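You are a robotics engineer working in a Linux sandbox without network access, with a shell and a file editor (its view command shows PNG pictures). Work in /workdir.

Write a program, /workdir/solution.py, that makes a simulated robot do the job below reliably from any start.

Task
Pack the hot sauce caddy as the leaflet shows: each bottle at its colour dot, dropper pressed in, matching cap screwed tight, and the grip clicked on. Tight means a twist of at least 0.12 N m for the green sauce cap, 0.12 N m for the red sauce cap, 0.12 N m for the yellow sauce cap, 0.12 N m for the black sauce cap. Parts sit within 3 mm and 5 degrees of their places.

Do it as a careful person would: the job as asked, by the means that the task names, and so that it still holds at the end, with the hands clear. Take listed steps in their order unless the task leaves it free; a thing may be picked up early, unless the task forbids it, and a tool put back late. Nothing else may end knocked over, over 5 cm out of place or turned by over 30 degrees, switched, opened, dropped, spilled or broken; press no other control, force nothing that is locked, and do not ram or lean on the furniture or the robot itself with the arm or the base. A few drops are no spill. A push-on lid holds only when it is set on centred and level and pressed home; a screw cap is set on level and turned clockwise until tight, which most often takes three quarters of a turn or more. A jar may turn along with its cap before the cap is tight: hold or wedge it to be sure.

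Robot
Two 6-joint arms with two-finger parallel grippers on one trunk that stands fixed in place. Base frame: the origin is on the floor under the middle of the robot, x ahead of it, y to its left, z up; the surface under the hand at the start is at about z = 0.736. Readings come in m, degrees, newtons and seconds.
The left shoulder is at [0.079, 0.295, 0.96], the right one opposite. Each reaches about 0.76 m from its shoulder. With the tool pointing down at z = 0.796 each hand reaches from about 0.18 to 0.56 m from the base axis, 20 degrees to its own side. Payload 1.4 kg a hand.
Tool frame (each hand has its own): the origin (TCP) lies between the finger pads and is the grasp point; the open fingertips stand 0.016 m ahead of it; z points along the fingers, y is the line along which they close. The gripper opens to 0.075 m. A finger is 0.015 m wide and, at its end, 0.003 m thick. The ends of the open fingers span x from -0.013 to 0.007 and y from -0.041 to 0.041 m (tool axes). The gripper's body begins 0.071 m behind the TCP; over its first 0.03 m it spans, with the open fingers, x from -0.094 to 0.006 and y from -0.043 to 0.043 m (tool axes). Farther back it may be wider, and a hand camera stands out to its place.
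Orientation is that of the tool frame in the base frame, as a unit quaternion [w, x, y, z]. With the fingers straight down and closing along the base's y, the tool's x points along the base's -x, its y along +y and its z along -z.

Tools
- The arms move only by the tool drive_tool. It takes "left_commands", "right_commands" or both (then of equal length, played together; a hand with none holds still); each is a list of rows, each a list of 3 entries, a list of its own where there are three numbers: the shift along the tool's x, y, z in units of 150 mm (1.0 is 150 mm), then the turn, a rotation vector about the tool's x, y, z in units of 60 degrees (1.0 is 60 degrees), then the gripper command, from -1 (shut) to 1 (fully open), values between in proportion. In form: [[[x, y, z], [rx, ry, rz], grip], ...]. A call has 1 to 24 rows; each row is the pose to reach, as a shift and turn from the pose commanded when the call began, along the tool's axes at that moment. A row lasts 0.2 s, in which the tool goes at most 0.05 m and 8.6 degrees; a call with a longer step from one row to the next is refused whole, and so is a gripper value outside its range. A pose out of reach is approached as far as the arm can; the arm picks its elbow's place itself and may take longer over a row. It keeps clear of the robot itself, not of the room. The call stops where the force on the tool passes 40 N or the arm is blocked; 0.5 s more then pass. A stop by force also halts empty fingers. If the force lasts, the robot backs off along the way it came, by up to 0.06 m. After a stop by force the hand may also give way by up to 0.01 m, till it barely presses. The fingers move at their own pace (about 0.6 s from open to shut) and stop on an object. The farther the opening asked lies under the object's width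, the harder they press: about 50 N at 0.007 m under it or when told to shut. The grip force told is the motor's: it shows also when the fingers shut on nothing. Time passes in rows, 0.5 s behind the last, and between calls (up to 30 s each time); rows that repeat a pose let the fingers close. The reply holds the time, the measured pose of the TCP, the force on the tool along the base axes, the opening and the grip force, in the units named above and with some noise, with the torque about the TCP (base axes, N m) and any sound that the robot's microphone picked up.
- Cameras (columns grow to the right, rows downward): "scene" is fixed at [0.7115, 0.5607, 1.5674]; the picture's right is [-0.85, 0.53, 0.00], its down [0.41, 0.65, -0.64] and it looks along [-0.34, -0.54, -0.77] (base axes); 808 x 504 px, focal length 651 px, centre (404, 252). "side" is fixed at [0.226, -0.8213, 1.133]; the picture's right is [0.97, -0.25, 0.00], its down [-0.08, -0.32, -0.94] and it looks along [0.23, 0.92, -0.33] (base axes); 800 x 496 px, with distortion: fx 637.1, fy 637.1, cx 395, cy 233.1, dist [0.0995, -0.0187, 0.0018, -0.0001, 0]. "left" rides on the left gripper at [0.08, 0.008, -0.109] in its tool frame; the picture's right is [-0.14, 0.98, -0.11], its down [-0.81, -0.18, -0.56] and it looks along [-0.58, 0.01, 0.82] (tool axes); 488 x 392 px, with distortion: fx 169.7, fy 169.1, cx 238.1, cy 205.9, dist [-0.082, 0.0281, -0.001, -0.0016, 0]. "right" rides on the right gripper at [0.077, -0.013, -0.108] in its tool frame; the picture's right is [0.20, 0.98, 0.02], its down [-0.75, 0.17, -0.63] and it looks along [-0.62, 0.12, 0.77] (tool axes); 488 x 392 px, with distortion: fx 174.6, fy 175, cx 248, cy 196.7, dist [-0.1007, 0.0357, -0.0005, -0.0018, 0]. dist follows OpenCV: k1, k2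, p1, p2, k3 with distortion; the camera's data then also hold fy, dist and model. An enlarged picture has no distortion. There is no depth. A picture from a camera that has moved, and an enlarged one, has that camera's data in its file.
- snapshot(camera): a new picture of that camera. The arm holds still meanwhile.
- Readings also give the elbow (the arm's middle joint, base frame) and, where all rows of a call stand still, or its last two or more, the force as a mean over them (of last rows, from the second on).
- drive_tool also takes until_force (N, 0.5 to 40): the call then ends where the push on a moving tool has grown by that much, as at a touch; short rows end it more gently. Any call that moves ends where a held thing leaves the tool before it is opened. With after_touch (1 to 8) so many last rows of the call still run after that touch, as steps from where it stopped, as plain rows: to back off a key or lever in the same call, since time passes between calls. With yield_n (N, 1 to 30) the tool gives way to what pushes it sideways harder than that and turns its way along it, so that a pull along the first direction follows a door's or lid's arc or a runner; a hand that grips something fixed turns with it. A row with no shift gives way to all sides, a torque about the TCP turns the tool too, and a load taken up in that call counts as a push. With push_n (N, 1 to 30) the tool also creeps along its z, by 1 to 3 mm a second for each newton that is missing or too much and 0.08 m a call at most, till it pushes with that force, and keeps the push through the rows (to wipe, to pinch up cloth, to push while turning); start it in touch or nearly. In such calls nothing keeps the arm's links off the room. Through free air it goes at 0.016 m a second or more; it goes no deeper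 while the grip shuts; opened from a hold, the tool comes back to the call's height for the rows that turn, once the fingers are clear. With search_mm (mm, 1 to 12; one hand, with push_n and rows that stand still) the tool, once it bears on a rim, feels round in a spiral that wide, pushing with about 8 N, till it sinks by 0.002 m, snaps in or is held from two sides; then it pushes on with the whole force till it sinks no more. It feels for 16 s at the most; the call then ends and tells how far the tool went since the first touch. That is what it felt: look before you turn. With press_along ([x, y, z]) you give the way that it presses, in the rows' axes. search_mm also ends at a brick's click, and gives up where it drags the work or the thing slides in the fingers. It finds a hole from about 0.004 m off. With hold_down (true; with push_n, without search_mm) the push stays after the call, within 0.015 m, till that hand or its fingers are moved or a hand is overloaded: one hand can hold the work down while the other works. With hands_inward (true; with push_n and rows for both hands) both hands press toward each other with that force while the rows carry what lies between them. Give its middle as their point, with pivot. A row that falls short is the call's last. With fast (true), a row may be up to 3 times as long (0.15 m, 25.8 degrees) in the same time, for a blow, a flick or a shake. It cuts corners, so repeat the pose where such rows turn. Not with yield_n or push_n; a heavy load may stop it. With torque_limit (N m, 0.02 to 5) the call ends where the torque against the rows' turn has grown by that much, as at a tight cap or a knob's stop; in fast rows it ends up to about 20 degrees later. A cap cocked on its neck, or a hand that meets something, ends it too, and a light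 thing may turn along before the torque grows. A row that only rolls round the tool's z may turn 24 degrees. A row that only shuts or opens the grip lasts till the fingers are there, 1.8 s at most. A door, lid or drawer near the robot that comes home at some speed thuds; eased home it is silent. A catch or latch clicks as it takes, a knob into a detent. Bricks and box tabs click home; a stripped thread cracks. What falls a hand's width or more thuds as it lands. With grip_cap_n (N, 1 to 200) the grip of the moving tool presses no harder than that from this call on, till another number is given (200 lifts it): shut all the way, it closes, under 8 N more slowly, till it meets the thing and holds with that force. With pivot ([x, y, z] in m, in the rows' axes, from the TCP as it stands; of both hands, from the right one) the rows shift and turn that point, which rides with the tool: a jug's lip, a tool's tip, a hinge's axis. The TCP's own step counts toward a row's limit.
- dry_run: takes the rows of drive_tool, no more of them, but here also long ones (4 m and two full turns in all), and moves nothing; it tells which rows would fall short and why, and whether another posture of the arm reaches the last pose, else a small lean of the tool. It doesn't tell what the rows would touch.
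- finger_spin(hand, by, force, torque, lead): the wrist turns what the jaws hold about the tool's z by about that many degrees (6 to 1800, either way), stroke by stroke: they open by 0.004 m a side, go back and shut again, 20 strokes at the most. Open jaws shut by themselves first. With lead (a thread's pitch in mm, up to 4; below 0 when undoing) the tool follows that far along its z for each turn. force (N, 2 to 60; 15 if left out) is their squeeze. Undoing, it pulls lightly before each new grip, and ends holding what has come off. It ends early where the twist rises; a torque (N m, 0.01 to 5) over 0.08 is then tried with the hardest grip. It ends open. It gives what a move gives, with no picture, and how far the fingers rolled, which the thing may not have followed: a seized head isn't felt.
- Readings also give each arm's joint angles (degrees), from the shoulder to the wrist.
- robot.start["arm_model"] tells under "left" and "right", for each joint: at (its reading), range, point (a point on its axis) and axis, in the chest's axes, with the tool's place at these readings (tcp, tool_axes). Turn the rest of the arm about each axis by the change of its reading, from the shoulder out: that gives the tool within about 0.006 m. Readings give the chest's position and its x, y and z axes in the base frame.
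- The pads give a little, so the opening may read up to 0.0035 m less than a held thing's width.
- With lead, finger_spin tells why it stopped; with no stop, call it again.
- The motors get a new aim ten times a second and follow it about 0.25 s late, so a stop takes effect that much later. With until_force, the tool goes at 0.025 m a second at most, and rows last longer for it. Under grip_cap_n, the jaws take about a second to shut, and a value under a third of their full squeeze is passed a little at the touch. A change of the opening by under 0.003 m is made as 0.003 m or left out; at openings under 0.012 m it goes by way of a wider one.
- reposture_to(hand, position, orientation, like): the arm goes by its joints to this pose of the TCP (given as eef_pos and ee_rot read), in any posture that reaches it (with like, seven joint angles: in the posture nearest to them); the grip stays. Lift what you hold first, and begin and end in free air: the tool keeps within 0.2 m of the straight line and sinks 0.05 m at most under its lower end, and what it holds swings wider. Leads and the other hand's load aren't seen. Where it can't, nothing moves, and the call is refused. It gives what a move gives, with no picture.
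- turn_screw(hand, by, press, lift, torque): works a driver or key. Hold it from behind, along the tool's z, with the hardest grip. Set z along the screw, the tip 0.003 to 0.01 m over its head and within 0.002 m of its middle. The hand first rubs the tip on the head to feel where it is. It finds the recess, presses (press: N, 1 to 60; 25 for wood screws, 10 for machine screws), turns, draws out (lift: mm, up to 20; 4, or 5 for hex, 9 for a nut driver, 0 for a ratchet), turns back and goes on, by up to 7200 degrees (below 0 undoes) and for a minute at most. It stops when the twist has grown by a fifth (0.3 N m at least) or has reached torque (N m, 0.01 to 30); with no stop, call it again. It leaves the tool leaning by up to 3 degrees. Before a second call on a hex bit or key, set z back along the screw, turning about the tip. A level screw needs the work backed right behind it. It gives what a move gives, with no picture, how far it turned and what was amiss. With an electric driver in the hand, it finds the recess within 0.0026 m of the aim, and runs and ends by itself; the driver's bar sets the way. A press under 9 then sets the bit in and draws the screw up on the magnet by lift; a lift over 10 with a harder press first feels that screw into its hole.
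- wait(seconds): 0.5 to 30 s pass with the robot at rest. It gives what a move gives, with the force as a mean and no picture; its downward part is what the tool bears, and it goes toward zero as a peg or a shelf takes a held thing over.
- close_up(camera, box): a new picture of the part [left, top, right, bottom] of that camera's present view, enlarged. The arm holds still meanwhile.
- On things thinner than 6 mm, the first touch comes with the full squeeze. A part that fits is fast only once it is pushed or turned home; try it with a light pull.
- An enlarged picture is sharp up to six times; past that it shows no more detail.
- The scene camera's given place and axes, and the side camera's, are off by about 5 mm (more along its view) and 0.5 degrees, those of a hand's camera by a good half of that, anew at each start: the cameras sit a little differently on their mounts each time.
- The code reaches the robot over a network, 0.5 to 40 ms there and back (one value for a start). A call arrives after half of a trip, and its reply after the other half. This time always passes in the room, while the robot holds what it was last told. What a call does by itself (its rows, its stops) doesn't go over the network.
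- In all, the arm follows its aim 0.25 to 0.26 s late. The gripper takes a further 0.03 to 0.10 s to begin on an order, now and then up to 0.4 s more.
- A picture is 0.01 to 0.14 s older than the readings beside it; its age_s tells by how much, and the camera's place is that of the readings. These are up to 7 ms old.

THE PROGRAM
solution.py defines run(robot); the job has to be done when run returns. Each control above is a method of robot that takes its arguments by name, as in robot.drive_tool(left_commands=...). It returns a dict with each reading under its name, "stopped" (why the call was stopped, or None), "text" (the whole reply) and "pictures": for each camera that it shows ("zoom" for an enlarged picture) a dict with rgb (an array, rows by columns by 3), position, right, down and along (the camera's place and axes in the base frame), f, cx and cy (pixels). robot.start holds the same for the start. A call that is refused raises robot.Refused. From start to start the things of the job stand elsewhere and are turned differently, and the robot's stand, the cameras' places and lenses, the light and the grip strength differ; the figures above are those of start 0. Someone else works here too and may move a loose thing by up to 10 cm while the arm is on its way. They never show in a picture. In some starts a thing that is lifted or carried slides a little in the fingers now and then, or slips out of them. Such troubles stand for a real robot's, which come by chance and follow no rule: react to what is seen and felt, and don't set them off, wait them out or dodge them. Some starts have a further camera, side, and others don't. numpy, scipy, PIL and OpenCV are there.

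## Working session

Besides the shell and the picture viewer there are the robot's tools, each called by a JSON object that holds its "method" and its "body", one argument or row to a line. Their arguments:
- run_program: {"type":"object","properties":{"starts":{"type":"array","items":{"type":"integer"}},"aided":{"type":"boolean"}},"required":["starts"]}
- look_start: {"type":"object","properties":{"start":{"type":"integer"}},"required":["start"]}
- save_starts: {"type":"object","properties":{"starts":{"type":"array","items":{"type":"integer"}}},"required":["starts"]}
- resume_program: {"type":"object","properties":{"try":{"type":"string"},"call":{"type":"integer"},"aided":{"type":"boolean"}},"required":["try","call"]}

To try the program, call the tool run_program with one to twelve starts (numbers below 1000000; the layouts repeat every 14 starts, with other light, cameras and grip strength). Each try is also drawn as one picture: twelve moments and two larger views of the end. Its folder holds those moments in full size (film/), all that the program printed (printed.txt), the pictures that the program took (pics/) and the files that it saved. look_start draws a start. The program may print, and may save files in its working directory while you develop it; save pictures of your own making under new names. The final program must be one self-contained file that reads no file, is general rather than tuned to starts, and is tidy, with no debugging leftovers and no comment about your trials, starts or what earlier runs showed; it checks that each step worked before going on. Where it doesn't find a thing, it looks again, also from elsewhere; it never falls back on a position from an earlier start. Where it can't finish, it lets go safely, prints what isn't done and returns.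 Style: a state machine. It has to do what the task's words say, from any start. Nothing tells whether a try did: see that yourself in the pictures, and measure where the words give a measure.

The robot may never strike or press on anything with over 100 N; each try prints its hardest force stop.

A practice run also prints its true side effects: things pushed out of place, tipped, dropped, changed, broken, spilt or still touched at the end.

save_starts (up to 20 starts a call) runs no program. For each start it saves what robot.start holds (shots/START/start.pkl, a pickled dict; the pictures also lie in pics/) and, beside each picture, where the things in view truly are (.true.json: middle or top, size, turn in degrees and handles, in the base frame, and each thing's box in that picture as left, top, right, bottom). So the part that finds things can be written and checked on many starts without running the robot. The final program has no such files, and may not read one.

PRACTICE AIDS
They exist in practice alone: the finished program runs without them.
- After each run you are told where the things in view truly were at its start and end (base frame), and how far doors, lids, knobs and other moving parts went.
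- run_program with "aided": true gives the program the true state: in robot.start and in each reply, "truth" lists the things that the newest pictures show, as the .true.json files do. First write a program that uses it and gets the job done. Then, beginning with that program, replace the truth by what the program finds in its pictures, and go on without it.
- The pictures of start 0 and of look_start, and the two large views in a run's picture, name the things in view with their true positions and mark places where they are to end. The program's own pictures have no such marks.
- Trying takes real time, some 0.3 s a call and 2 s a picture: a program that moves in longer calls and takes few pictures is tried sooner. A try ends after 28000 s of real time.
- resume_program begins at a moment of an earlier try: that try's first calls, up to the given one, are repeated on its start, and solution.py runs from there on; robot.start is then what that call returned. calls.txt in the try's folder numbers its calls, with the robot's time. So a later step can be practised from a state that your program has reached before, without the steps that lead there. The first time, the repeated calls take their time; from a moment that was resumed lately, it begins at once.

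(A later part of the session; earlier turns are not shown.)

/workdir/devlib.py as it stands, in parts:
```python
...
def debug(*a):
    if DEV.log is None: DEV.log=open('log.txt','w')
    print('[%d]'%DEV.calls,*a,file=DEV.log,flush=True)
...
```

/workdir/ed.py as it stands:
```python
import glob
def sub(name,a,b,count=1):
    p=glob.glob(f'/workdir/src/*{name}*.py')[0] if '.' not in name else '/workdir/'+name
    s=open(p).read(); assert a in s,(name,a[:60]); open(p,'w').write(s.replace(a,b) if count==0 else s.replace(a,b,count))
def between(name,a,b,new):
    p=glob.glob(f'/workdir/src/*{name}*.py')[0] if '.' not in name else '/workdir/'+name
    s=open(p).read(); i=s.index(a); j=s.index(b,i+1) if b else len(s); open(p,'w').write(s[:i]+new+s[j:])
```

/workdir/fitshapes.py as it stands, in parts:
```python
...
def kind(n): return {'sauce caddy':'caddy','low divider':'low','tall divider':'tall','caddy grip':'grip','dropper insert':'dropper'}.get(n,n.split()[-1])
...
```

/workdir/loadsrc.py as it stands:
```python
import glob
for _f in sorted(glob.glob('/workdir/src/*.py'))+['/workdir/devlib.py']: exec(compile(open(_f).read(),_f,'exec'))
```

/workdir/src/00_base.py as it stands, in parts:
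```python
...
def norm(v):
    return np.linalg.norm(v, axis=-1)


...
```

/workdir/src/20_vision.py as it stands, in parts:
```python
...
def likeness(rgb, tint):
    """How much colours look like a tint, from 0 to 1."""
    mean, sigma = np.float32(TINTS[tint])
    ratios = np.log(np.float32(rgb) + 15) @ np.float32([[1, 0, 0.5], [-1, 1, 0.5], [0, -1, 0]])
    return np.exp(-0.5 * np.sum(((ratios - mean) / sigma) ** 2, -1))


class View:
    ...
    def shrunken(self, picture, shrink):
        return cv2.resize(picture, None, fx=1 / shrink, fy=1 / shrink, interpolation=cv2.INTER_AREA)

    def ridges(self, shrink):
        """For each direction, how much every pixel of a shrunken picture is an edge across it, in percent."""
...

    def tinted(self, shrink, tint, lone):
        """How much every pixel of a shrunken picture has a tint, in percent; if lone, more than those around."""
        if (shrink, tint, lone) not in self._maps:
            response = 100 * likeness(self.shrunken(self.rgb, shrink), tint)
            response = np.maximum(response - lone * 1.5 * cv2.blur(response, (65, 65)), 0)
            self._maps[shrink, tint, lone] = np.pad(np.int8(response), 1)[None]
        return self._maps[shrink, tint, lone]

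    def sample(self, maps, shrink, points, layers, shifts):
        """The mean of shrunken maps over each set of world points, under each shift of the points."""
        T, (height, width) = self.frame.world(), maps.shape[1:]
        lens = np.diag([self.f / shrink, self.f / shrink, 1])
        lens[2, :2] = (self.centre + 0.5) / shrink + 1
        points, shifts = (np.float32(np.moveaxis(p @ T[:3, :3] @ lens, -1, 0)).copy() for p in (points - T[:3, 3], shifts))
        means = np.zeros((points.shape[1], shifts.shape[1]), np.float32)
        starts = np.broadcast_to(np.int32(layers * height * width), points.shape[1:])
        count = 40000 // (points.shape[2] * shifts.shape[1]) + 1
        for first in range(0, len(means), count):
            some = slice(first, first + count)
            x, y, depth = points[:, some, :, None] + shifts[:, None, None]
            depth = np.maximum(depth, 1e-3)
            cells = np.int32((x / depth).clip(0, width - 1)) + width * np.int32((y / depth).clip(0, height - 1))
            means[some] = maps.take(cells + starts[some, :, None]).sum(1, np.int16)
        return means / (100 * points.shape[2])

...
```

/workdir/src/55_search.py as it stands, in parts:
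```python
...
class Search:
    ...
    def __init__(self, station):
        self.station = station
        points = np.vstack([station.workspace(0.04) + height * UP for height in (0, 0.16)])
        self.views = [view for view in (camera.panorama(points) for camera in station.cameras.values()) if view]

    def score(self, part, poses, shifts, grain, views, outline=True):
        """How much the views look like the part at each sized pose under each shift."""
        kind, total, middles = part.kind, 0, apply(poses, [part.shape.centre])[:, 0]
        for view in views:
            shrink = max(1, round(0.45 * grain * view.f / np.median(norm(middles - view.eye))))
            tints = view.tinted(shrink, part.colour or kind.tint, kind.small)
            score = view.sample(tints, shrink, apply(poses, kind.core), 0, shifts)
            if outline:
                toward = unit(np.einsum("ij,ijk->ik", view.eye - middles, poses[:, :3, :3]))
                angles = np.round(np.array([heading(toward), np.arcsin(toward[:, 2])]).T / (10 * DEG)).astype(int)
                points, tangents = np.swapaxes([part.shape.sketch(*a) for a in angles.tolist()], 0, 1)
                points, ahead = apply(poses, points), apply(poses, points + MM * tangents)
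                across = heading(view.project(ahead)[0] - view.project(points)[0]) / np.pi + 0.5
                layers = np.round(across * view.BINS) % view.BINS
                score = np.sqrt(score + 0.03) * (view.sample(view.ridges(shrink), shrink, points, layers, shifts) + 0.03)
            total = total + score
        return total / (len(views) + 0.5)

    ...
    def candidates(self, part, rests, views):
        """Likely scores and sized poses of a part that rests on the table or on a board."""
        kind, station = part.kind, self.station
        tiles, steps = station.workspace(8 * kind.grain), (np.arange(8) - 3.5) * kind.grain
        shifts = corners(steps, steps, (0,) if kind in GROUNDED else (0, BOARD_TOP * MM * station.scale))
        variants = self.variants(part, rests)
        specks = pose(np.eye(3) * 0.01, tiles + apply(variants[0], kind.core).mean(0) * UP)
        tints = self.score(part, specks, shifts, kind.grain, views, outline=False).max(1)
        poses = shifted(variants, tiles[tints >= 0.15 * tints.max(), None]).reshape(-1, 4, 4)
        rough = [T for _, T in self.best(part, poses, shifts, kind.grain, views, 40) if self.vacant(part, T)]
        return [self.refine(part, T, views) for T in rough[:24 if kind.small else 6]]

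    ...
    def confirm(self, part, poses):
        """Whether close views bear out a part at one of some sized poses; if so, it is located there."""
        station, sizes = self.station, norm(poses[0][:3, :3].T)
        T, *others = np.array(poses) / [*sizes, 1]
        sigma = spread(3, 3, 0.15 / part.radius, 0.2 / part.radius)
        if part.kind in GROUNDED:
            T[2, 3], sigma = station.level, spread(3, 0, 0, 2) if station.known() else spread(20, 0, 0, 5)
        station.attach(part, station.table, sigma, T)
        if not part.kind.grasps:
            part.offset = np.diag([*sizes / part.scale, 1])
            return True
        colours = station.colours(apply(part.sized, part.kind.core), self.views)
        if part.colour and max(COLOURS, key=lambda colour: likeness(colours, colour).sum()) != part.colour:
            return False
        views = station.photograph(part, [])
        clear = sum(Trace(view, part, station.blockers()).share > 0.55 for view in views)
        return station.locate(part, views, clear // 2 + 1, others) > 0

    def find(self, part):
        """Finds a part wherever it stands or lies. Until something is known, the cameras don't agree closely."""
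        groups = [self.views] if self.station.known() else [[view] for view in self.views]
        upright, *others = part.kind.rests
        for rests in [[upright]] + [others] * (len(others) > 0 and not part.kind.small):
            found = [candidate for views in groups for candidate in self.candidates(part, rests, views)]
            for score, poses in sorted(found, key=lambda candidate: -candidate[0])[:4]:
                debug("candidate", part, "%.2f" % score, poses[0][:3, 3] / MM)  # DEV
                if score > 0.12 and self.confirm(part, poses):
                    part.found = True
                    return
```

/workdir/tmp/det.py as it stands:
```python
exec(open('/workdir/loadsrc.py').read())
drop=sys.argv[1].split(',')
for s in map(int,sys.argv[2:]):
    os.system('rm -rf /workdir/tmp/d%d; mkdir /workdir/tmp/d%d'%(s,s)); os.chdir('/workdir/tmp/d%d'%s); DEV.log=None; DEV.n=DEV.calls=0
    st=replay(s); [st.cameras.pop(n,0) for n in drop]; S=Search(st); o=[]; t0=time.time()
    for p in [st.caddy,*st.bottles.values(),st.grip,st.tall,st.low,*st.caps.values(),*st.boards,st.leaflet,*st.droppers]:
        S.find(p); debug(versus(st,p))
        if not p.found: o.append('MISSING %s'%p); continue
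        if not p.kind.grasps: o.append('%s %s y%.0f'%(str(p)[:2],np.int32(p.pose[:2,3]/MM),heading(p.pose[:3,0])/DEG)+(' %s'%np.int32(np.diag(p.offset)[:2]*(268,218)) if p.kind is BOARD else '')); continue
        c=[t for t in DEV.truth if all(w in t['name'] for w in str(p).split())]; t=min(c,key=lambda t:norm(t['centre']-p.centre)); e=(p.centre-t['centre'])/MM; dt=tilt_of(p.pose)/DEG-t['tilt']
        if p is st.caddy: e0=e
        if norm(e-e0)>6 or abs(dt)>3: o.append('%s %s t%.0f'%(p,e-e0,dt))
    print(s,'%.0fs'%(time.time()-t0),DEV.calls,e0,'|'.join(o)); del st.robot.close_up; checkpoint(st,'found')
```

View /workdir/tmp/a.png

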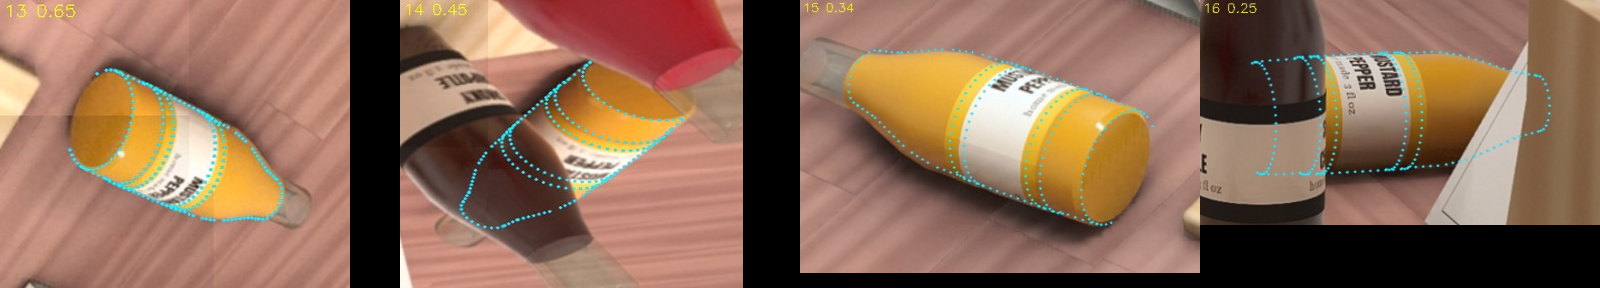

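```bash
cd /workdir && cat > tmp/e.py <<'EOF'
from ed import *
between('vision','    def tinted','    def sample','''    def tinted(self, shrink, tint):
        """How much every pixel of a shrunken picture has a tint, in percent."""
        if (shrink, tint) not in self._maps:
            self._maps[shrink, tint] = np.pad(np.int8(100 * likeness(self.shrunken(self.rgb, shrink), tint)), 1)[None]
        return self._maps[shrink, tint]

''')
sub('search',', kind.small)\n',')\n')
sub('search','''                score = np.sqrt(score + 0.03) * (view.sample(view.ridges(shrink), shrink, points, layers, shifts) + 0.03)
''','''                edges = view.sample(view.ridges(shrink), shrink, points, layers, shifts)
                score = np.sqrt(np.clip(score, 0.02, 0.5) * 2) * (edges + 0.03)
''')
sub('search','rough[:24 if kind.small else 6]','rough[:24 if kind.grasps else 5]')
sub('search','clear // 2 + 1, others','min(clear // 2, 1 + part.kind.small) + 1, others')
sub('search','self.station = station\n','self.station, self.refuted = station, []\n')
between('search','            for score, poses in sorted',None,'''            found = [(score, poses) for score, poses in found if score > 0.1 and not any(
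                kind is part.kind and norm(place - poses[0][:3, 3]) < 0.01 for kind, place in self.refuted)]
            for score, poses in sorted(found, key=lambda candidate: -candidate[0])[:3]:
                debug("candidate", part, "%.2f" % score, poses[0][:3, 3] / MM)  # DEV
                part.found = self.confirm(part, poses)
                if part.found:
                    return
                if not part.colour:
                    self.refuted.append((part.kind, poses[0][:3, 3]))
''')
EOF
python3 tmp/e.py; cd tmp; (python3 det.py - 0 1 2 3 4 5 6 >o1 2>&1 & python3 det.py - 7 8 9 10 11 12 >o2 2>&1; wait; cat o1 o2)
```

```text
0 16s 63 [2.0 2.0 1.8] pa [ 543 -204] y15|bo [443 234] y1 [229 227]|le [706  46] y7
1 15s 63 [2.4 1.9 1.1] pa [ 516 -240] y-12|bo [516 205] y10 [265 236]|le [704 -96] y4
2 14s 61 [2.4 2.2 0.9] pa [ 426 -258] y-15|bo [426 197] y164 [244 222]|le [ 632 -156] y-7
3 17s 62 [ 2.7 -3.8  2.3] pa [ 497 -172] y-9|bo [519 284] y175 [273 231]|le [694  70] y4
4 17s 64 [0.0 3.5 1.2] pa [ 449 -265] y-2|bo [439 189] y15 [247 180]|le [628 -74] y2
5 16s 63 [-1.9  2.7  2.3] pa [ 482 -193] y8|bo [531 239] y177 [268 194]|le [710  18] y0
6 17s 62 [ 3.6 -1.6 -0.3] pa [ 536 -179] y-10|bo [434 252] y22 [236 229]|le [708  30] y6
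7 17s 63 [ 3.5 -0.1 -1.2] pa [ 477 -233] y4|bo [462 225] y6 [276 208]|le [676  45] y5
8 15s 61 [ 4.4  0.6 -0.5] pa [ 453 -322] y-6|bo [463 155] y169 [252 204]|le [ 644 -195] y-6
9 17s 63 [ 4.8  2.3 -0.5] pa [ 477 -193] y-17|bo [484 261] y175 [268 209]|le [698  15] y-4
10 26s 79 [1.2 1.3 2.7] pa [536 -75] y20|bo [412 395] y5 [251 220]|le [704 241] y4|MISSING dropper|MISSING dropper
11 19s 63 [ 4.1  2.7 -1.4] pa [ 461 -166] y10|bo [434 272] y5 [290 217]|le [614 103] y2
12 15s 64 [1.9 0.5 1.2] pa [ 451 -318] y-15|bo [439 162] y1 [268 215]|le [ 654 -121] y-6
```

```bash
cd /workdir && ls && wc -l src/*.py && cat src/00_base.py src/10_shape.py
```

```text
__pycache__
armerr.py
armerr2.py
dev_util.py
devlib.py
dims.json
ed.py
finger.json
fitfinger.py
fitshapes.py
kin.py
loadsrc.py
m.py
mont.py
ov.py
pics
runs
shots
solution.py
src
start0
tmp
  100 src/00_base.py
  115 src/10_shape.py
  399 src/20_vision.py
  229 src/30_kit.py
  293 src/40_arm.py
  186 src/50_station.py
  123 src/55_search.py
  184 src/60_plan.py
  161 src/70_skills.py
 1790 total
"""Packs the hot sauce caddy: dividers, bottles, droppers, caps and the grip."""
import itertools
import os
from functools import cache, cached_property
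from types import SimpleNamespace

os.environ.setdefault("OPENBLAS_NUM_THREADS", "1")

import cv2
import numpy as np
from scipy.spatial import ConvexHull
from scipy.spatial.transform import Rotation

cv2.setNumThreads(1)

MM = 1e-3
DEG = np.pi / 180
UP = np.array([0.0, 0.0, 1.0])
inv = np.linalg.inv


# ---------------------------------------------------------------- geometry

def norm(v):
    return np.linalg.norm(v, axis=-1)


def unit(v):
    v = np.asarray(v, float)
    return v / np.maximum(norm(v), 1e-12)[..., None]


def wrap(angle):
    return (angle + np.pi) % (2 * np.pi) - np.pi


def heading(v):
    return np.arctan2(v[..., 1], v[..., 0])


def rot(axis, angle):
    """Rotation matrices about the x (0), y (1) or z (2) axis."""
    angle = np.asarray(angle, float)
    R = np.zeros(angle.shape + (3, 3))
    i, j = (axis + 1) % 3, (axis + 2) % 3
    R[..., axis, axis] = 1
    R[..., i, i] = R[..., j, j] = np.cos(angle)
    R[..., j, i] = np.sin(angle)
    R[..., i, j] = -np.sin(angle)
    return R


def to_matrix(rotvec):
    return Rotation.from_rotvec(rotvec).as_matrix()


def to_rotvec(R):
    return Rotation.from_matrix(R).as_rotvec()


def swing(a, b):
    """The smallest rotation that takes direction a to direction b."""
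    axis = np.cross(a, b)
    angle = np.arctan2(norm(axis), np.dot(a, b))
    if norm(axis) < 1e-9:
        axis = np.cross(a, [0.6, 0.8, 0.0])
    return to_matrix(unit(axis) * angle)


def pose(R=np.eye(3), p=(0, 0, 0)):
    R, p = np.asarray(R, float), np.asarray(p, float)
    T = np.zeros(np.broadcast_shapes(R.shape[:-2], p.shape[:-1]) + (4, 4))
    T[..., :3, :3], T[..., :3, 3], T[..., 3, 3] = R, p, 1
    return T


def shifted(T, by):
    return pose(T[..., :3, :3], T[..., :3, 3] + by)


def apply(T, points):
    """Points (n, 3) moved by one pose or by each of several."""
    return np.asarray(points) @ np.swapaxes(T[..., :3, :3], -1, -2) + T[..., None, :3, 3]


def tilt_of(T):
    return np.arccos(np.clip(T[..., 2, 2], -1, 1))


def cross_matrix(v):
    return np.array([[0, -v[2], v[1]], [v[2], 0, -v[0]], [-v[1], v[0], 0]])


def circle(count):
    a = np.arange(count) * 2 * np.pi / count
    return np.stack([np.cos(a), np.sin(a), 0 * a], -1)


def corners(x, y, z):
    return np.array(list(itertools.product(x, y, z)), float)


# ---------------------------------------------------------------- shapes

class Shape:
    """The edges and convex solids of one kind of thing. Built in mm, kept in m."""

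    def __init__(self, step, scaled=True):
        self.step, self.scaled = step, scaled
        self.points, self.tangents = np.zeros((0, 3)), np.zeros((0, 3))
        self.flanks = np.zeros((0, 3))
        self.vertices, self.planes, self.starts = np.zeros((0, 3)), np.zeros((0, 4)), []
        self.triangles = []

    def _edge(self, points, tangents):
        self.points = np.vstack([self.points, points * MM])
        self.tangents = np.vstack([self.tangents, np.broadcast_to(unit(tangents), points.shape)])

    def _along(self, a, b):
        a, b = np.array(a, float), np.array(b, float)
        count = max(1, int(norm(b - a) / self.step + 0.63))
        return a + (b - a) * (np.arange(count)[:, None] + 0.5) / count

    def line(self, *path):
        for a, b in zip(path, path[1:]):
            self._edge(self._along(a, b), np.subtract(b, a))
        return self

    def ring(self, radius, centre, R=np.eye(3)):
        spokes = circle(max(8, int(2 * np.pi * radius / self.step)))
        self._edge(centre + radius * spokes @ R.T, np.cross(UP, spokes) @ R.T)
        return self

    def solid(self, vertices):
        hull = ConvexHull(np.array(vertices, float) * MM)
        self.starts.append(len(self.planes))
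        self.planes = np.vstack([self.planes, np.unique(hull.equations.round(7), axis=0)])
        self.vertices = np.vstack([self.vertices, hull.points[hull.vertices]])
        self.triangles += list(hull.points[hull.simplices])
        self.centre = (self.vertices.min(0) + self.vertices.max(0)) / 2
        self.radius = norm(self.vertices - self.centre).max()
        return self

    def plate(self, outline, thickness):
        """Edges of an outline in the x-z plane that is extruded along y."""
        for y in (-thickness / 2, thickness / 2):
            self.line(*[(x, y, z) for x, z in outline + outline[:1]])
        for x, z in outline:
            self.line((x, -thickness / 2, z), (x, thickness / 2, z))
        return self

    def block(self, length, width, height, foot=(0, 0)):
        (left, right), (bottom, top) = foot[0] + np.array([-0.5, 0.5]) * length, (foot[1], foot[1] + height)
        self.plate([(left, bottom), (right, bottom), (right, top), (left, top)], width)
        return self.solid(corners((left, right), (-width / 2, width / 2), (bottom, top)))

    def lathe(self, profile, outlined=True):
        """A convex body turned about z from (radius, height) pairs."""
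        for a, b in zip(profile, profile[1:] if outlined else ()):
            samples = self._along(a, b) * MM
            slope = np.full(len(samples), (b[0] - a[0]) / (b[1] - a[1]))
            self.flanks = np.vstack([self.flanks, np.column_stack([samples, slope])])
        return self.solid(np.vstack([r * circle(16) + z * UP for r, z in profile]))

    def rings(self, *rings):
        for r, z in rings:
            self.ring(r, z * UP)
        return self

    def edges(self, eye):
        """Points and tangents on the creases and on the outline that is seen from eye."""
        if not len(self.flanks):
            return self.points, self.tangents
        r, z, slope = np.tile(self.flanks, (2, 1)).T
        cosine = (r + slope * (eye[2] - z)) / max(np.hypot(eye[0], eye[1]), 1e-6)
        angle = heading(eye) + np.arccos(np.clip(cosine, -1, 1)) * np.repeat([-1, 1], len(self.flanks))
        r = np.where(np.abs(cosine) < 0.97, r, 0)
        spokes = np.stack([np.cos(angle), np.sin(angle), 0 * angle], -1)
        return (np.vstack([self.points, spokes * r[:, None] + z[:, None] * UP]),
                np.vstack([self.tangents, unit(spokes * slope[:, None] + UP)]))

    @cache
    def sketch(self, azimuth, elevation, count=48):
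        """A few points and tangents on the edges that show from a direction, given in tens of degrees."""
        eye = self.centre + 0.6 * (rot(2, azimuth * 10 * DEG) @ rot(1, -elevation * 10 * DEG))[:, 0]
        points, tangents = self.edges(eye)
        length = np.cumsum(~self.hides(points, eye, -0.12 * MM) * norm(np.cross(tangents, unit(eye - points))))
        chosen = np.searchsorted(length, (np.arange(count) + 0.5) / count * length[-1])
        return np.array([points[chosen], tangents[chosen]])

    def hides(self, points, eye, grow):
        """Whether a solid, grown by a margin, lies between each point and the eye."""
        a = points @ self.planes[:, :3].T + self.planes[:, 3] - grow
        b = self.planes[:, :3] @ eye + self.planes[:, 3] - grow
        fall = a - b
        fall[np.abs(fall) < 1e-12] = 1e-12
        t = a / fall
        enter = np.maximum.reduceat(np.where(fall > 0, t, 0), self.starts, axis=1)
        leave = np.minimum.reduceat(np.where(fall < 0, t, 1), self.starts, axis=1)
        return (np.maximum(enter, 0) < np.minimum(leave, 1)).any(1)

    def distance(self, points):
        """A lower bound of each point's distance from the solids, negative inside."""
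        a = points @ self.planes[:, :3].T + self.planes[:, 3]
        return np.maximum.reduceat(a, self.starts, axis=1).min(1)

    def cloud(self, spacing):
        """Points spread over the surface."""
        points = [self.vertices]
        for triangle in self.triangles:
            n = int(norm(triangle - np.roll(triangle, 1, 0)).max() / spacing * 1.5) + 1
            shares = [(i, j, n - i - j) for i in range(n + 1) for j in range(n + 1 - i)]
            points.append(np.array(shares) / n @ triangle)
        points = np.vstack(points)
        return points[np.unique(np.round(points / spacing), axis=0, return_index=True)[1]]
```

```bash
cd /workdir && cat src/20_vision.py
```

```text
# ---------------------------------------------------------------- estimation

class Frame:
    """An uncertain pose in a parent frame; the estimator holds six errors for it."""

    def __init__(self, estimator, parent=None, T=np.eye(4), sigma=np.zeros(6)):
        self.estimator, self.slots = estimator, estimator.add(self, 6)
        self.place(parent, T, sigma)

    def place(self, parent, T, sigma):
        self.parent, self.T = parent, np.array(T)
        self.estimator.reset(self.slots, sigma)

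    def loosen(self, sigma):
        self.estimator.P[self.slots, self.slots] += np.diag(np.square(sigma))

    def local(self):
        x = self.estimator.x[self.slots]
        return pose(to_matrix(x[3:]) @ self.T[:3, :3], self.T[:3, 3] + x[:3]) if x.any() else self.T

    def world(self):
        return self.parent.world() @ self.local() if self.parent else self.local()

    def absorb(self):
        self.T = self.local()

    def twist(self):
        """How the frame moves in the world (about the world's origin) with each error."""
        M = self.parent.twist() if self.parent else np.zeros((6, len(self.estimator.x)))
        R = self.parent.world()[:3, :3] if self.parent else np.eye(3)
        own = np.kron(np.eye(2), R)
        own[:3, 3:] = cross_matrix(self.world()[:3, 3]) @ R
        M[:, self.slots] += own
        return M


def spread(xy, z, tilt, yaw):
    """A frame's six standard deviations, from mm and degrees."""
    return np.array([xy * MM, xy * MM, z * MM, tilt * DEG, tilt * DEG, yaw * DEG])


class Estimator:
    """A Kalman filter over the errors of all frames and the kit's size.

    x is the estimate being tried; it is drawn toward the kept one, whose covariance is P.
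    """

    def __init__(self):
        self.x, self.kept, self.P = np.zeros(1), np.zeros(1), np.array([[0.06 ** 2]])
        self.size, self.members = 1.0, []

    @property
    def scale(self):
        return self.size * np.exp(self.x[0])

    def add(self, member, count):
        self.members.append(member)
        self.restore((np.pad(self.x, (0, count)), np.pad(self.P, (0, count))))
        return slice(len(self.x) - count, len(self.x))

    def reset(self, slots, sigma):
        self.fade(slots, 0, sigma)

    def fade(self, slots, keep, sigma):
        self.P[slots, :] *= keep
        self.P[:, slots] *= keep
        self.P[slots, slots] += np.diag(np.square(sigma)) * (1 - keep ** 2)

    def solve(self, H, g):
        """One Gauss-Newton step on measurements with information H and pull g."""
        used = np.flatnonzero(np.diag(H) > 1e-6)
        H = H[np.ix_(used, used)]
        damping = inv(np.eye(len(used)) + H @ self.P[np.ix_(used, used)])
        pull = damping @ (g[used] + H @ (self.x - self.kept)[used])
        self.x = self.kept + self.P[:, used] @ pull
        self.surprise, self.gain = pull @ (self.x - self.kept)[used], (damping @ H, used)

    def outcome(self):
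        """The state that the last step has led to."""
        gain, used = self.gain
        P = self.P - self.P[:, used] @ gain @ self.P[used]
        return self.x, (P + P.T) / 2

    def state(self):
        return self.kept, self.P

    def restore(self, state):
        self.kept, self.P = state
        self.x = self.kept

    def commit(self):
        for member in self.members:
            member.absorb()
        self.size = self.scale
        self.restore((np.zeros(len(self.x)), self.P))


class Body:
    """A shape in a frame."""

    def __init__(self, shape, frame, offset=np.eye(4)):
        self.shape, self.frame, self.offset = shape, frame, offset

    @property
    def scale(self):
        return self.frame.estimator.scale if self.shape.scaled else 1.0

    @property
    def pose(self):
        return self.frame.world() @ self.offset

    @property
    def sized(self):
        return self.pose * [self.scale, self.scale, self.scale, 1]

    @property
    def centre(self):
        return apply(self.sized, [self.shape.centre])[0]

    @property
    def radius(self):
        return self.shape.radius * self.scale

    def hides(self, points, eye, grow):
        hidden = np.zeros(len(points), bool)
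        sized = self.sized
        centre = apply(sized, [self.shape.centre])[0]
        near = norm(np.cross(unit(points - eye), centre - eye)) < self.radius + 2 * abs(grow)
        if near.any():
            local = apply(inv(sized), np.vstack([points[near], eye]))
            hidden[near] = self.shape.hides(local[:-1], local[-1], grow)
        return hidden


# ---------------------------------------------------------------- pictures

def camera_pose(picture):
    u, _, vt = np.linalg.svd(np.column_stack([picture["right"], picture["down"], picture["along"]]))
    return pose(u @ vt, picture["position"])


# For each tint, the mean and the spread of log(red/green), log(green/blue) and log(brightness).
TINTS = {"green": ((-0.28, 0.8, 4.65), (0.2, 0.32, 0.5)), "red": ((1.08, 0.25, 4.6), (0.3, 0.45, 0.55)),
         "yellow": ((0.28, 1.3, 5.15), (0.16, 0.45, 0.4)), "black": ((0.2, 0.17, 4.1), (0.22, 0.24, 0.4)),
         "white": ((0.04, 0.07, 5.35), (0.1, 0.11, 0.42)), "dark wood": ((0.38, 0.36, 4.5), (0.15, 0.22, 0.38)),
         "pale wood": ((0.2, 0.38, 5.1), (0.14, 0.2, 0.45))}


def likeness(rgb, tint):
    """How much colours look like a tint, from 0 to 1."""
    mean, sigma = np.float32(TINTS[tint])
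    ratios = np.log(np.float32(rgb) + 15) @ np.float32([[1, 0, 0.5], [-1, 1, 0.5], [0, -1, 0]])
    return np.exp(-0.5 * np.sum(((ratios - mean) / sigma) ** 2, -1))


class View:
    """A picture without distortion, and the frame of the camera that took it."""

    BINS = 12

    def __init__(self, picture, frame):
        self.frame, self.rgb, self.f = frame, np.ascontiguousarray(picture["rgb"]), picture["f"]
        self.centre = np.array([picture["cx"], picture["cy"]]) - 0.5
        if picture.get("dist") is not None:
            K = np.array([[self.f, 0, self.centre[0]], [0, self.f, self.centre[1]], [0, 0, 1]])
            lens = K.copy()
            lens[1, 1] = picture["fy"]
            self.rgb = cv2.undistort(self.rgb, lens, np.array(picture["dist"], float), None, K)
        self.size = np.array(self.rgb.shape[1::-1])
        self._maps = {}

    @cached_property
    def tone(self):
        return cv2.GaussianBlur(22 * np.sqrt(self.rgb.astype(np.float32) + 12), (0, 0), 0.8)

    @property
    def eye(self):
        return self.frame.world()[:3, 3]

    def project(self, points, T=None):
        """Pixels and depths of world points."""
        local = apply(inv(self.frame.world() if T is None else T), points)
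        depth = np.maximum(local[..., 2], 1e-3)
        return self.f * local[..., :2] / depth[..., None] + self.centre, depth

    def inside(self, pixels, margin=3):
        return ((pixels >= margin) & (pixels < self.size - 1 - margin)).all(-1)

    def on_level(self, pixels, height):
        """Where the rays through pixels reach a height."""
        T = self.frame.world()
        rays = np.insert((np.asarray(pixels, float) - self.centre) / self.f, 2, 1, axis=-1) @ T[:3, :3].T
        return T[:3, 3] + rays * ((height - T[2, 3]) / np.minimum(rays[..., 2], -1e-3))[..., None]

    def steps(self, pixels, normals, reach):
        """Offsets and strengths of the sharp changes of colour along each normal."""
        k = np.arange(-reach - 4, reach + 5)
        across = np.array([-2.0, 0, 2.0])[:, None, None, None] * (normals[:, ::-1] * [1, -1])[:, None]
        grid = (pixels[:, None] + k[:, None] * normals[:, None] + across).astype(np.float32)
        colours = cv2.remap(self.tone, grid.reshape(-1, len(k), 2), None, cv2.INTER_LINEAR,
                            borderMode=cv2.BORDER_REPLICATE).reshape(3, -1, len(k), 3).mean(0)
        slope = norm(colours[:, 2:] - colours[:, :-2]) / 2
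        before, here, after = slope[:, 2:-4], slope[:, 3:-3], slope[:, 4:-2]
        strength = here - np.minimum(slope[:, :-6], slope[:, 6:])
        strength[(here < before) | (here <= after)] = 0
        fraction = (after - before) / np.maximum(2 * (2 * here - before - after), 1e-6)
        return k[4:-4] + np.clip(fraction, -0.5, 0.5), strength

    def shrunken(self, picture, shrink):
        return cv2.resize(picture, None, fx=1 / shrink, fy=1 / shrink, interpolation=cv2.INTER_AREA)

    def ridges(self, shrink):
        """For each direction, how much every pixel of a shrunken picture is an edge across it, in percent."""
        if shrink not in self._maps:
            gx, gy = (cv2.Scharr(self.shrunken(self.tone, shrink), cv2.CV_32F, *d) / 32 for d in ((1, 0), (0, 1)))
            xx, yy, xy = (np.einsum("ijk,ijk->ij", a, b) for a, b in ((gx, gx), (gy, gy), (gx, gy)))
            power = np.hypot(xx - yy, 2 * xy) + 1e-6
            maps = []
            for a in np.arange(self.BINS) * 2 * np.pi / self.BINS:
                agreement = ((xx - yy) * np.float32(np.cos(a)) + 2 * xy * np.float32(np.sin(a))) / power
                response = np.clip(300 * agreement - 180, 0, 100) * power / (power + 40)
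                maps.append(np.int8(cv2.GaussianBlur(response, (0, 0), 0.7) - cv2.blur(response, (13, 13)) * 0.7))
            self._maps[shrink] = np.pad(maps, ((0, 0), (1, 1), (1, 1)))
        return self._maps[shrink]

    def tinted(self, shrink, tint):
        """How much every pixel of a shrunken picture has a tint, in percent."""
        if (shrink, tint) not in self._maps:
            self._maps[shrink, tint] = np.pad(np.int8(100 * likeness(self.shrunken(self.rgb, shrink), tint)), 1)[None]
        return self._maps[shrink, tint]

    def sample(self, maps, shrink, points, layers, shifts):
        """The mean of shrunken maps over each set of world points, under each shift of the points."""
        T, (height, width) = self.frame.world(), maps.shape[1:]
        lens = np.diag([self.f / shrink, self.f / shrink, 1])
        lens[2, :2] = (self.centre + 0.5) / shrink + 1
        points, shifts = (np.float32(np.moveaxis(p @ T[:3, :3] @ lens, -1, 0)).copy() for p in (points - T[:3, 3], shifts))
        means = np.zeros((points.shape[1], shifts.shape[1]), np.float32)
        starts = np.broadcast_to(np.int32(layers * height * width), points.shape[1:])
        count = 40000 // (points.shape[2] * shifts.shape[1]) + 1
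        for first in range(0, len(means), count):
            some = slice(first, first + count)
            x, y, depth = points[:, some, :, None] + shifts[:, None, None]
            depth = np.maximum(depth, 1e-3)
            cells = np.int32((x / depth).clip(0, width - 1)) + width * np.int32((y / depth).clip(0, height - 1))
            means[some] = maps.take(cells + starts[some, :, None]).sum(1, np.int16)
        return means / (100 * points.shape[2])

    def edge_score(self, pixels, normals, shifts, shrink):
        """The mean edge response of an outline under each shift, in shrunken pixels."""
        maps = self.ridges(shrink)
        bins = np.round(heading(normals) / np.pi * self.BINS).astype(int) % self.BINS
        cells = np.round((pixels + 0.5) / shrink + 0.5).astype(np.int32)
        x = np.clip(cells[:, 0] + shifts[:, :1], 0, maps.shape[2] - 1)
        y = np.clip(cells[:, 1] + shifts[:, 1:], 0, maps.shape[1] - 1)
        return maps[bins, y, x].mean(1) / 100


class Trace:
    """The edges of one body that one view should show, and the changes of colour near them."""

    def __init__(self, view, body, blockers=(), margin=3):
        self.view, self.body = view, body
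        eye, sized = view.eye, body.sized
        local_eye = apply(inv(sized), [eye])[0]
        points, tangents = body.shape.edges(local_eye)
        ids = np.flatnonzero(~body.shape.hides(points, local_eye, -0.12 * MM))
        whole = max(len(ids), 1)
        world = apply(sized, points)
        pixels, depth = view.project(world)
        run = view.project(world + 1e-4 * tangents @ sized[:3, :3].T)[0] - pixels
        self.length = norm(run) * depth / (1e-4 * view.f)
        ids = ids[view.inside(pixels[ids], margin) & (depth[ids] > 0.02) & (self.length[ids] > 0.15)]
        for other in blockers:
            if other is not body and len(ids):
                ids = ids[~other.hides(world[ids] + 3 * MM * unit(eye - world[ids]), eye, 0.7 * MM)]
        self.ids, self.share = ids, len(ids) / whole
        self.points, self.pixels, self.depth = points[ids], pixels[ids], depth[ids]
        self.normals = unit(run[ids, ::-1] * [1, -1])

    def search(self, reach):
        self.offsets, strength = self.view.steps(self.pixels, self.normals, reach)
        self.quality = np.where(strength > 1.2, strength / (np.abs(strength) + 7), 0)

    def motion(self):
        """How the estimator's errors move (six rows) and grow (one row) the body before the camera."""
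        M = np.pad(self.body.frame.twist() - self.view.frame.twist(), ((0, 1), (0, 0)))
        M[6, 0] = self.body.shape.scaled
        return M

    def flow(self):
        """The points' pixels and depths now, and how the pixels change with each row of the motion."""
        T, sized = self.view.frame.world(), self.body.sized
        world = apply(sized, self.points)
        pixels, depth = self.view.project(world, T)
        pull = self.view.f * T[:3, :2].T - (pixels - self.view.centre)[:, :, None] * T[:3, 2]
        pull /= depth[:, None, None]
        growth = pull @ (world - sized[:3, 3])[:, :, None]
        return pixels, depth, np.concatenate([pull, np.cross(world[:, None], pull), growth], -1)

    def equations(self, width):
        """Information and pull of the likeliest edges; merit tells how much of the outline is borne out."""
        pixels, depth, flow = self.flow()
        gaps = self.offsets - ((pixels - self.pixels) * self.normals).sum(1)[:, None]
        likelihood = self.quality * np.exp(-0.5 * (gaps / width) ** 2)
        best = np.arange(len(gaps)), likelihood.argmax(1)
        self.merit = np.mean(np.minimum(likelihood[best] / 0.35, 1)) - 0.12 * (1 - self.share)
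        weight = likelihood[best] / (0.5 ** 2 + (0.35 * MM * self.view.f / depth) ** 2) * min(1, 60 / len(gaps))
        J, M = np.einsum("ij,ijk->ik", self.normals, flow), self.motion()
        return M.T @ (J.T * weight @ J) @ M, M.T @ (J.T @ (weight * gaps[best]))

    def guesses(self, count=3):
        """The likeliest errors of the estimate, found by sliding the outline, and their coarseness in pixels."""
        estimator, M = self.body.frame.estimator, self.motion()
        values, vectors = np.linalg.eigh(M @ estimator.P @ M.T)
        roots, vectors = np.sqrt(values[values > 1e-13]), vectors[:, values > 1e-13]
        few = slice(None, None, len(self.ids) // 130 + 1)
        pixels, normals, flow = self.pixels[few], self.normals[few], self.flow()[2][few] @ (vectors * roots)
        drift = flow.mean(0)
        undo = np.linalg.pinv(drift)
        in_place = np.eye(len(roots)) - undo @ drift
        warp = np.sqrt(np.mean(np.sum((np.einsum("ij,ijk->ik", normals, flow) @ in_place) ** 2, 1)))
        reach, extent = 3.5 * norm(drift), norm(np.ptp(pixels, axis=0))
        if reach.max() < 3 and warp < 1:
            return []
        shrink = max(1, round(min(max(reach.max() / 22, warp / 2.5, extent / 160), extent / 30)))
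        xs, ys = (np.arange(-n, n + 1) for n in np.minimum(reach / shrink + 1, 45).astype(int))
        shifts = np.stack(np.meshgrid(xs, ys), -1).reshape(-1, 2).astype(np.int32)
        distance = np.sum(shifts @ inv(drift @ drift.T / shrink ** 2 + 0.3 * np.eye(2)) * shifts, 1)
        shifts, distance = shifts[distance < 14], distance[distance < 14]
        draws = int(np.clip(14 * (warp / shrink) ** 2, 1, 70))
        samples = np.random.default_rng(0).normal(size=(draws, len(roots))) @ in_place
        samples[0] = 0
        scores = np.array([self.view.edge_score(pixels + flow @ z, normals, shifts, shrink)
                           - 0.002 * (z @ z + distance) for z in samples])
        best, found = scores.max(0), []
        top, undo = best.max(), drift.T @ inv(drift @ drift.T + 0.1 * shrink ** 2 * np.eye(2))
        while len(found) < count and best.max() >= min(0.65 * top, top):
            k = best.argmax()
            z = samples[scores[:, k].argmax()] + undo @ shifts[k] * shrink
            found.append((estimator.kept + estimator.P @ M.T @ (vectors / roots) @ z, shrink))
            best[norm(shifts - shifts[k]) < 3] = -9
        return found


class Camera:
    """One of the robot's cameras, and the frame that tells where it truly is."""

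    def __init__(self, robot, name, frame):
        self.robot, self.name, self.frame = robot, name, frame
        picture = robot.start["pictures"][name]
        self.size = np.array(picture["rgb"].shape[1::-1])
        self.f, self.centre = picture["f"], np.array([picture["cx"], picture["cy"]])
        self.bulge = picture["dist"][:2] if picture.get("dist") is not None else (0, 0)

    def pixels(self, local):
        """Where points in the camera's axes show in its plain picture."""
        flat = local[..., :2] / np.maximum(local[..., 2:], 1e-6)
        r2 = np.minimum(np.sum(flat ** 2, -1), 3)[..., None]
        return self.f * flat * (1 + self.bulge[0] * r2 + self.bulge[1] * r2 ** 2) + self.centre

    def box_around(self, points, pad=0.0):
        """The part of the camera's view that holds the points, or None."""
        local = apply(inv(self.frame.world()), points)
        local = local[local[:, 2] > 0.3 * norm(local)]
        if not len(local):
            return None
        pixels = self.pixels(local)
        per_metre = self.f / local[:, 2].mean()
        low = np.clip(pixels.min(0) - pad * per_metre, 0, self.size)
        high = np.clip(pixels.max(0) + pad * per_metre, 0, self.size)
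        if (high - low).min() < 6:
            return None
        span = self.size * np.clip(((high - low) / self.size).max(), max(1 / 6, per_metre / 4500), 1)
        low = np.clip((low + high - span) / 2, 0, self.size - span)
        return [int(v) for v in (*low, *(low + span))]

    def shoot(self, box):
        return View(self.robot.close_up(camera=self.name, box=box)["pictures"]["zoom"], self.frame)

    def panorama(self, points, tiles=0):
        """One wide view of the points, joined from enlarged pictures; None if the camera sees none of them."""
        tiles = tiles or (2 if self.f > 0.5 * self.size[0] else 4)
        span, pixels = self.size / (0.9 * tiles + 0.1), self.pixels(apply(inv(self.frame.world()), points))
        views = [self.shoot([int(v) for v in (*low, *(low + span))])
                 for low in itertools.product(*np.linspace(0, self.size - span, tiles).T)
                 if ((pixels > low) & (pixels < low + span)).all(1).any()]
        if not views:
            return None
        f = self.f * self.size[0] / span[0]
        low = np.min([-view.centre * f / view.f for view in views], 0)
        size = (np.max([(view.size - view.centre) * f / view.f for view in views], 0) - low).astype(int)
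        rgb = np.zeros((*size[::-1], 3), np.uint8)
        for view in views:
            M = np.column_stack([np.eye(2) * f / view.f, -view.centre * f / view.f - low])
            cv2.warpAffine(view.rgb, M, size.tolist(), rgb, cv2.INTER_LINEAR, cv2.BORDER_TRANSPARENT)
        return View({"rgb": rgb, "f": f, "cx": 0.5 - low[0], "cy": 0.5 - low[1]}, self.frame)
```

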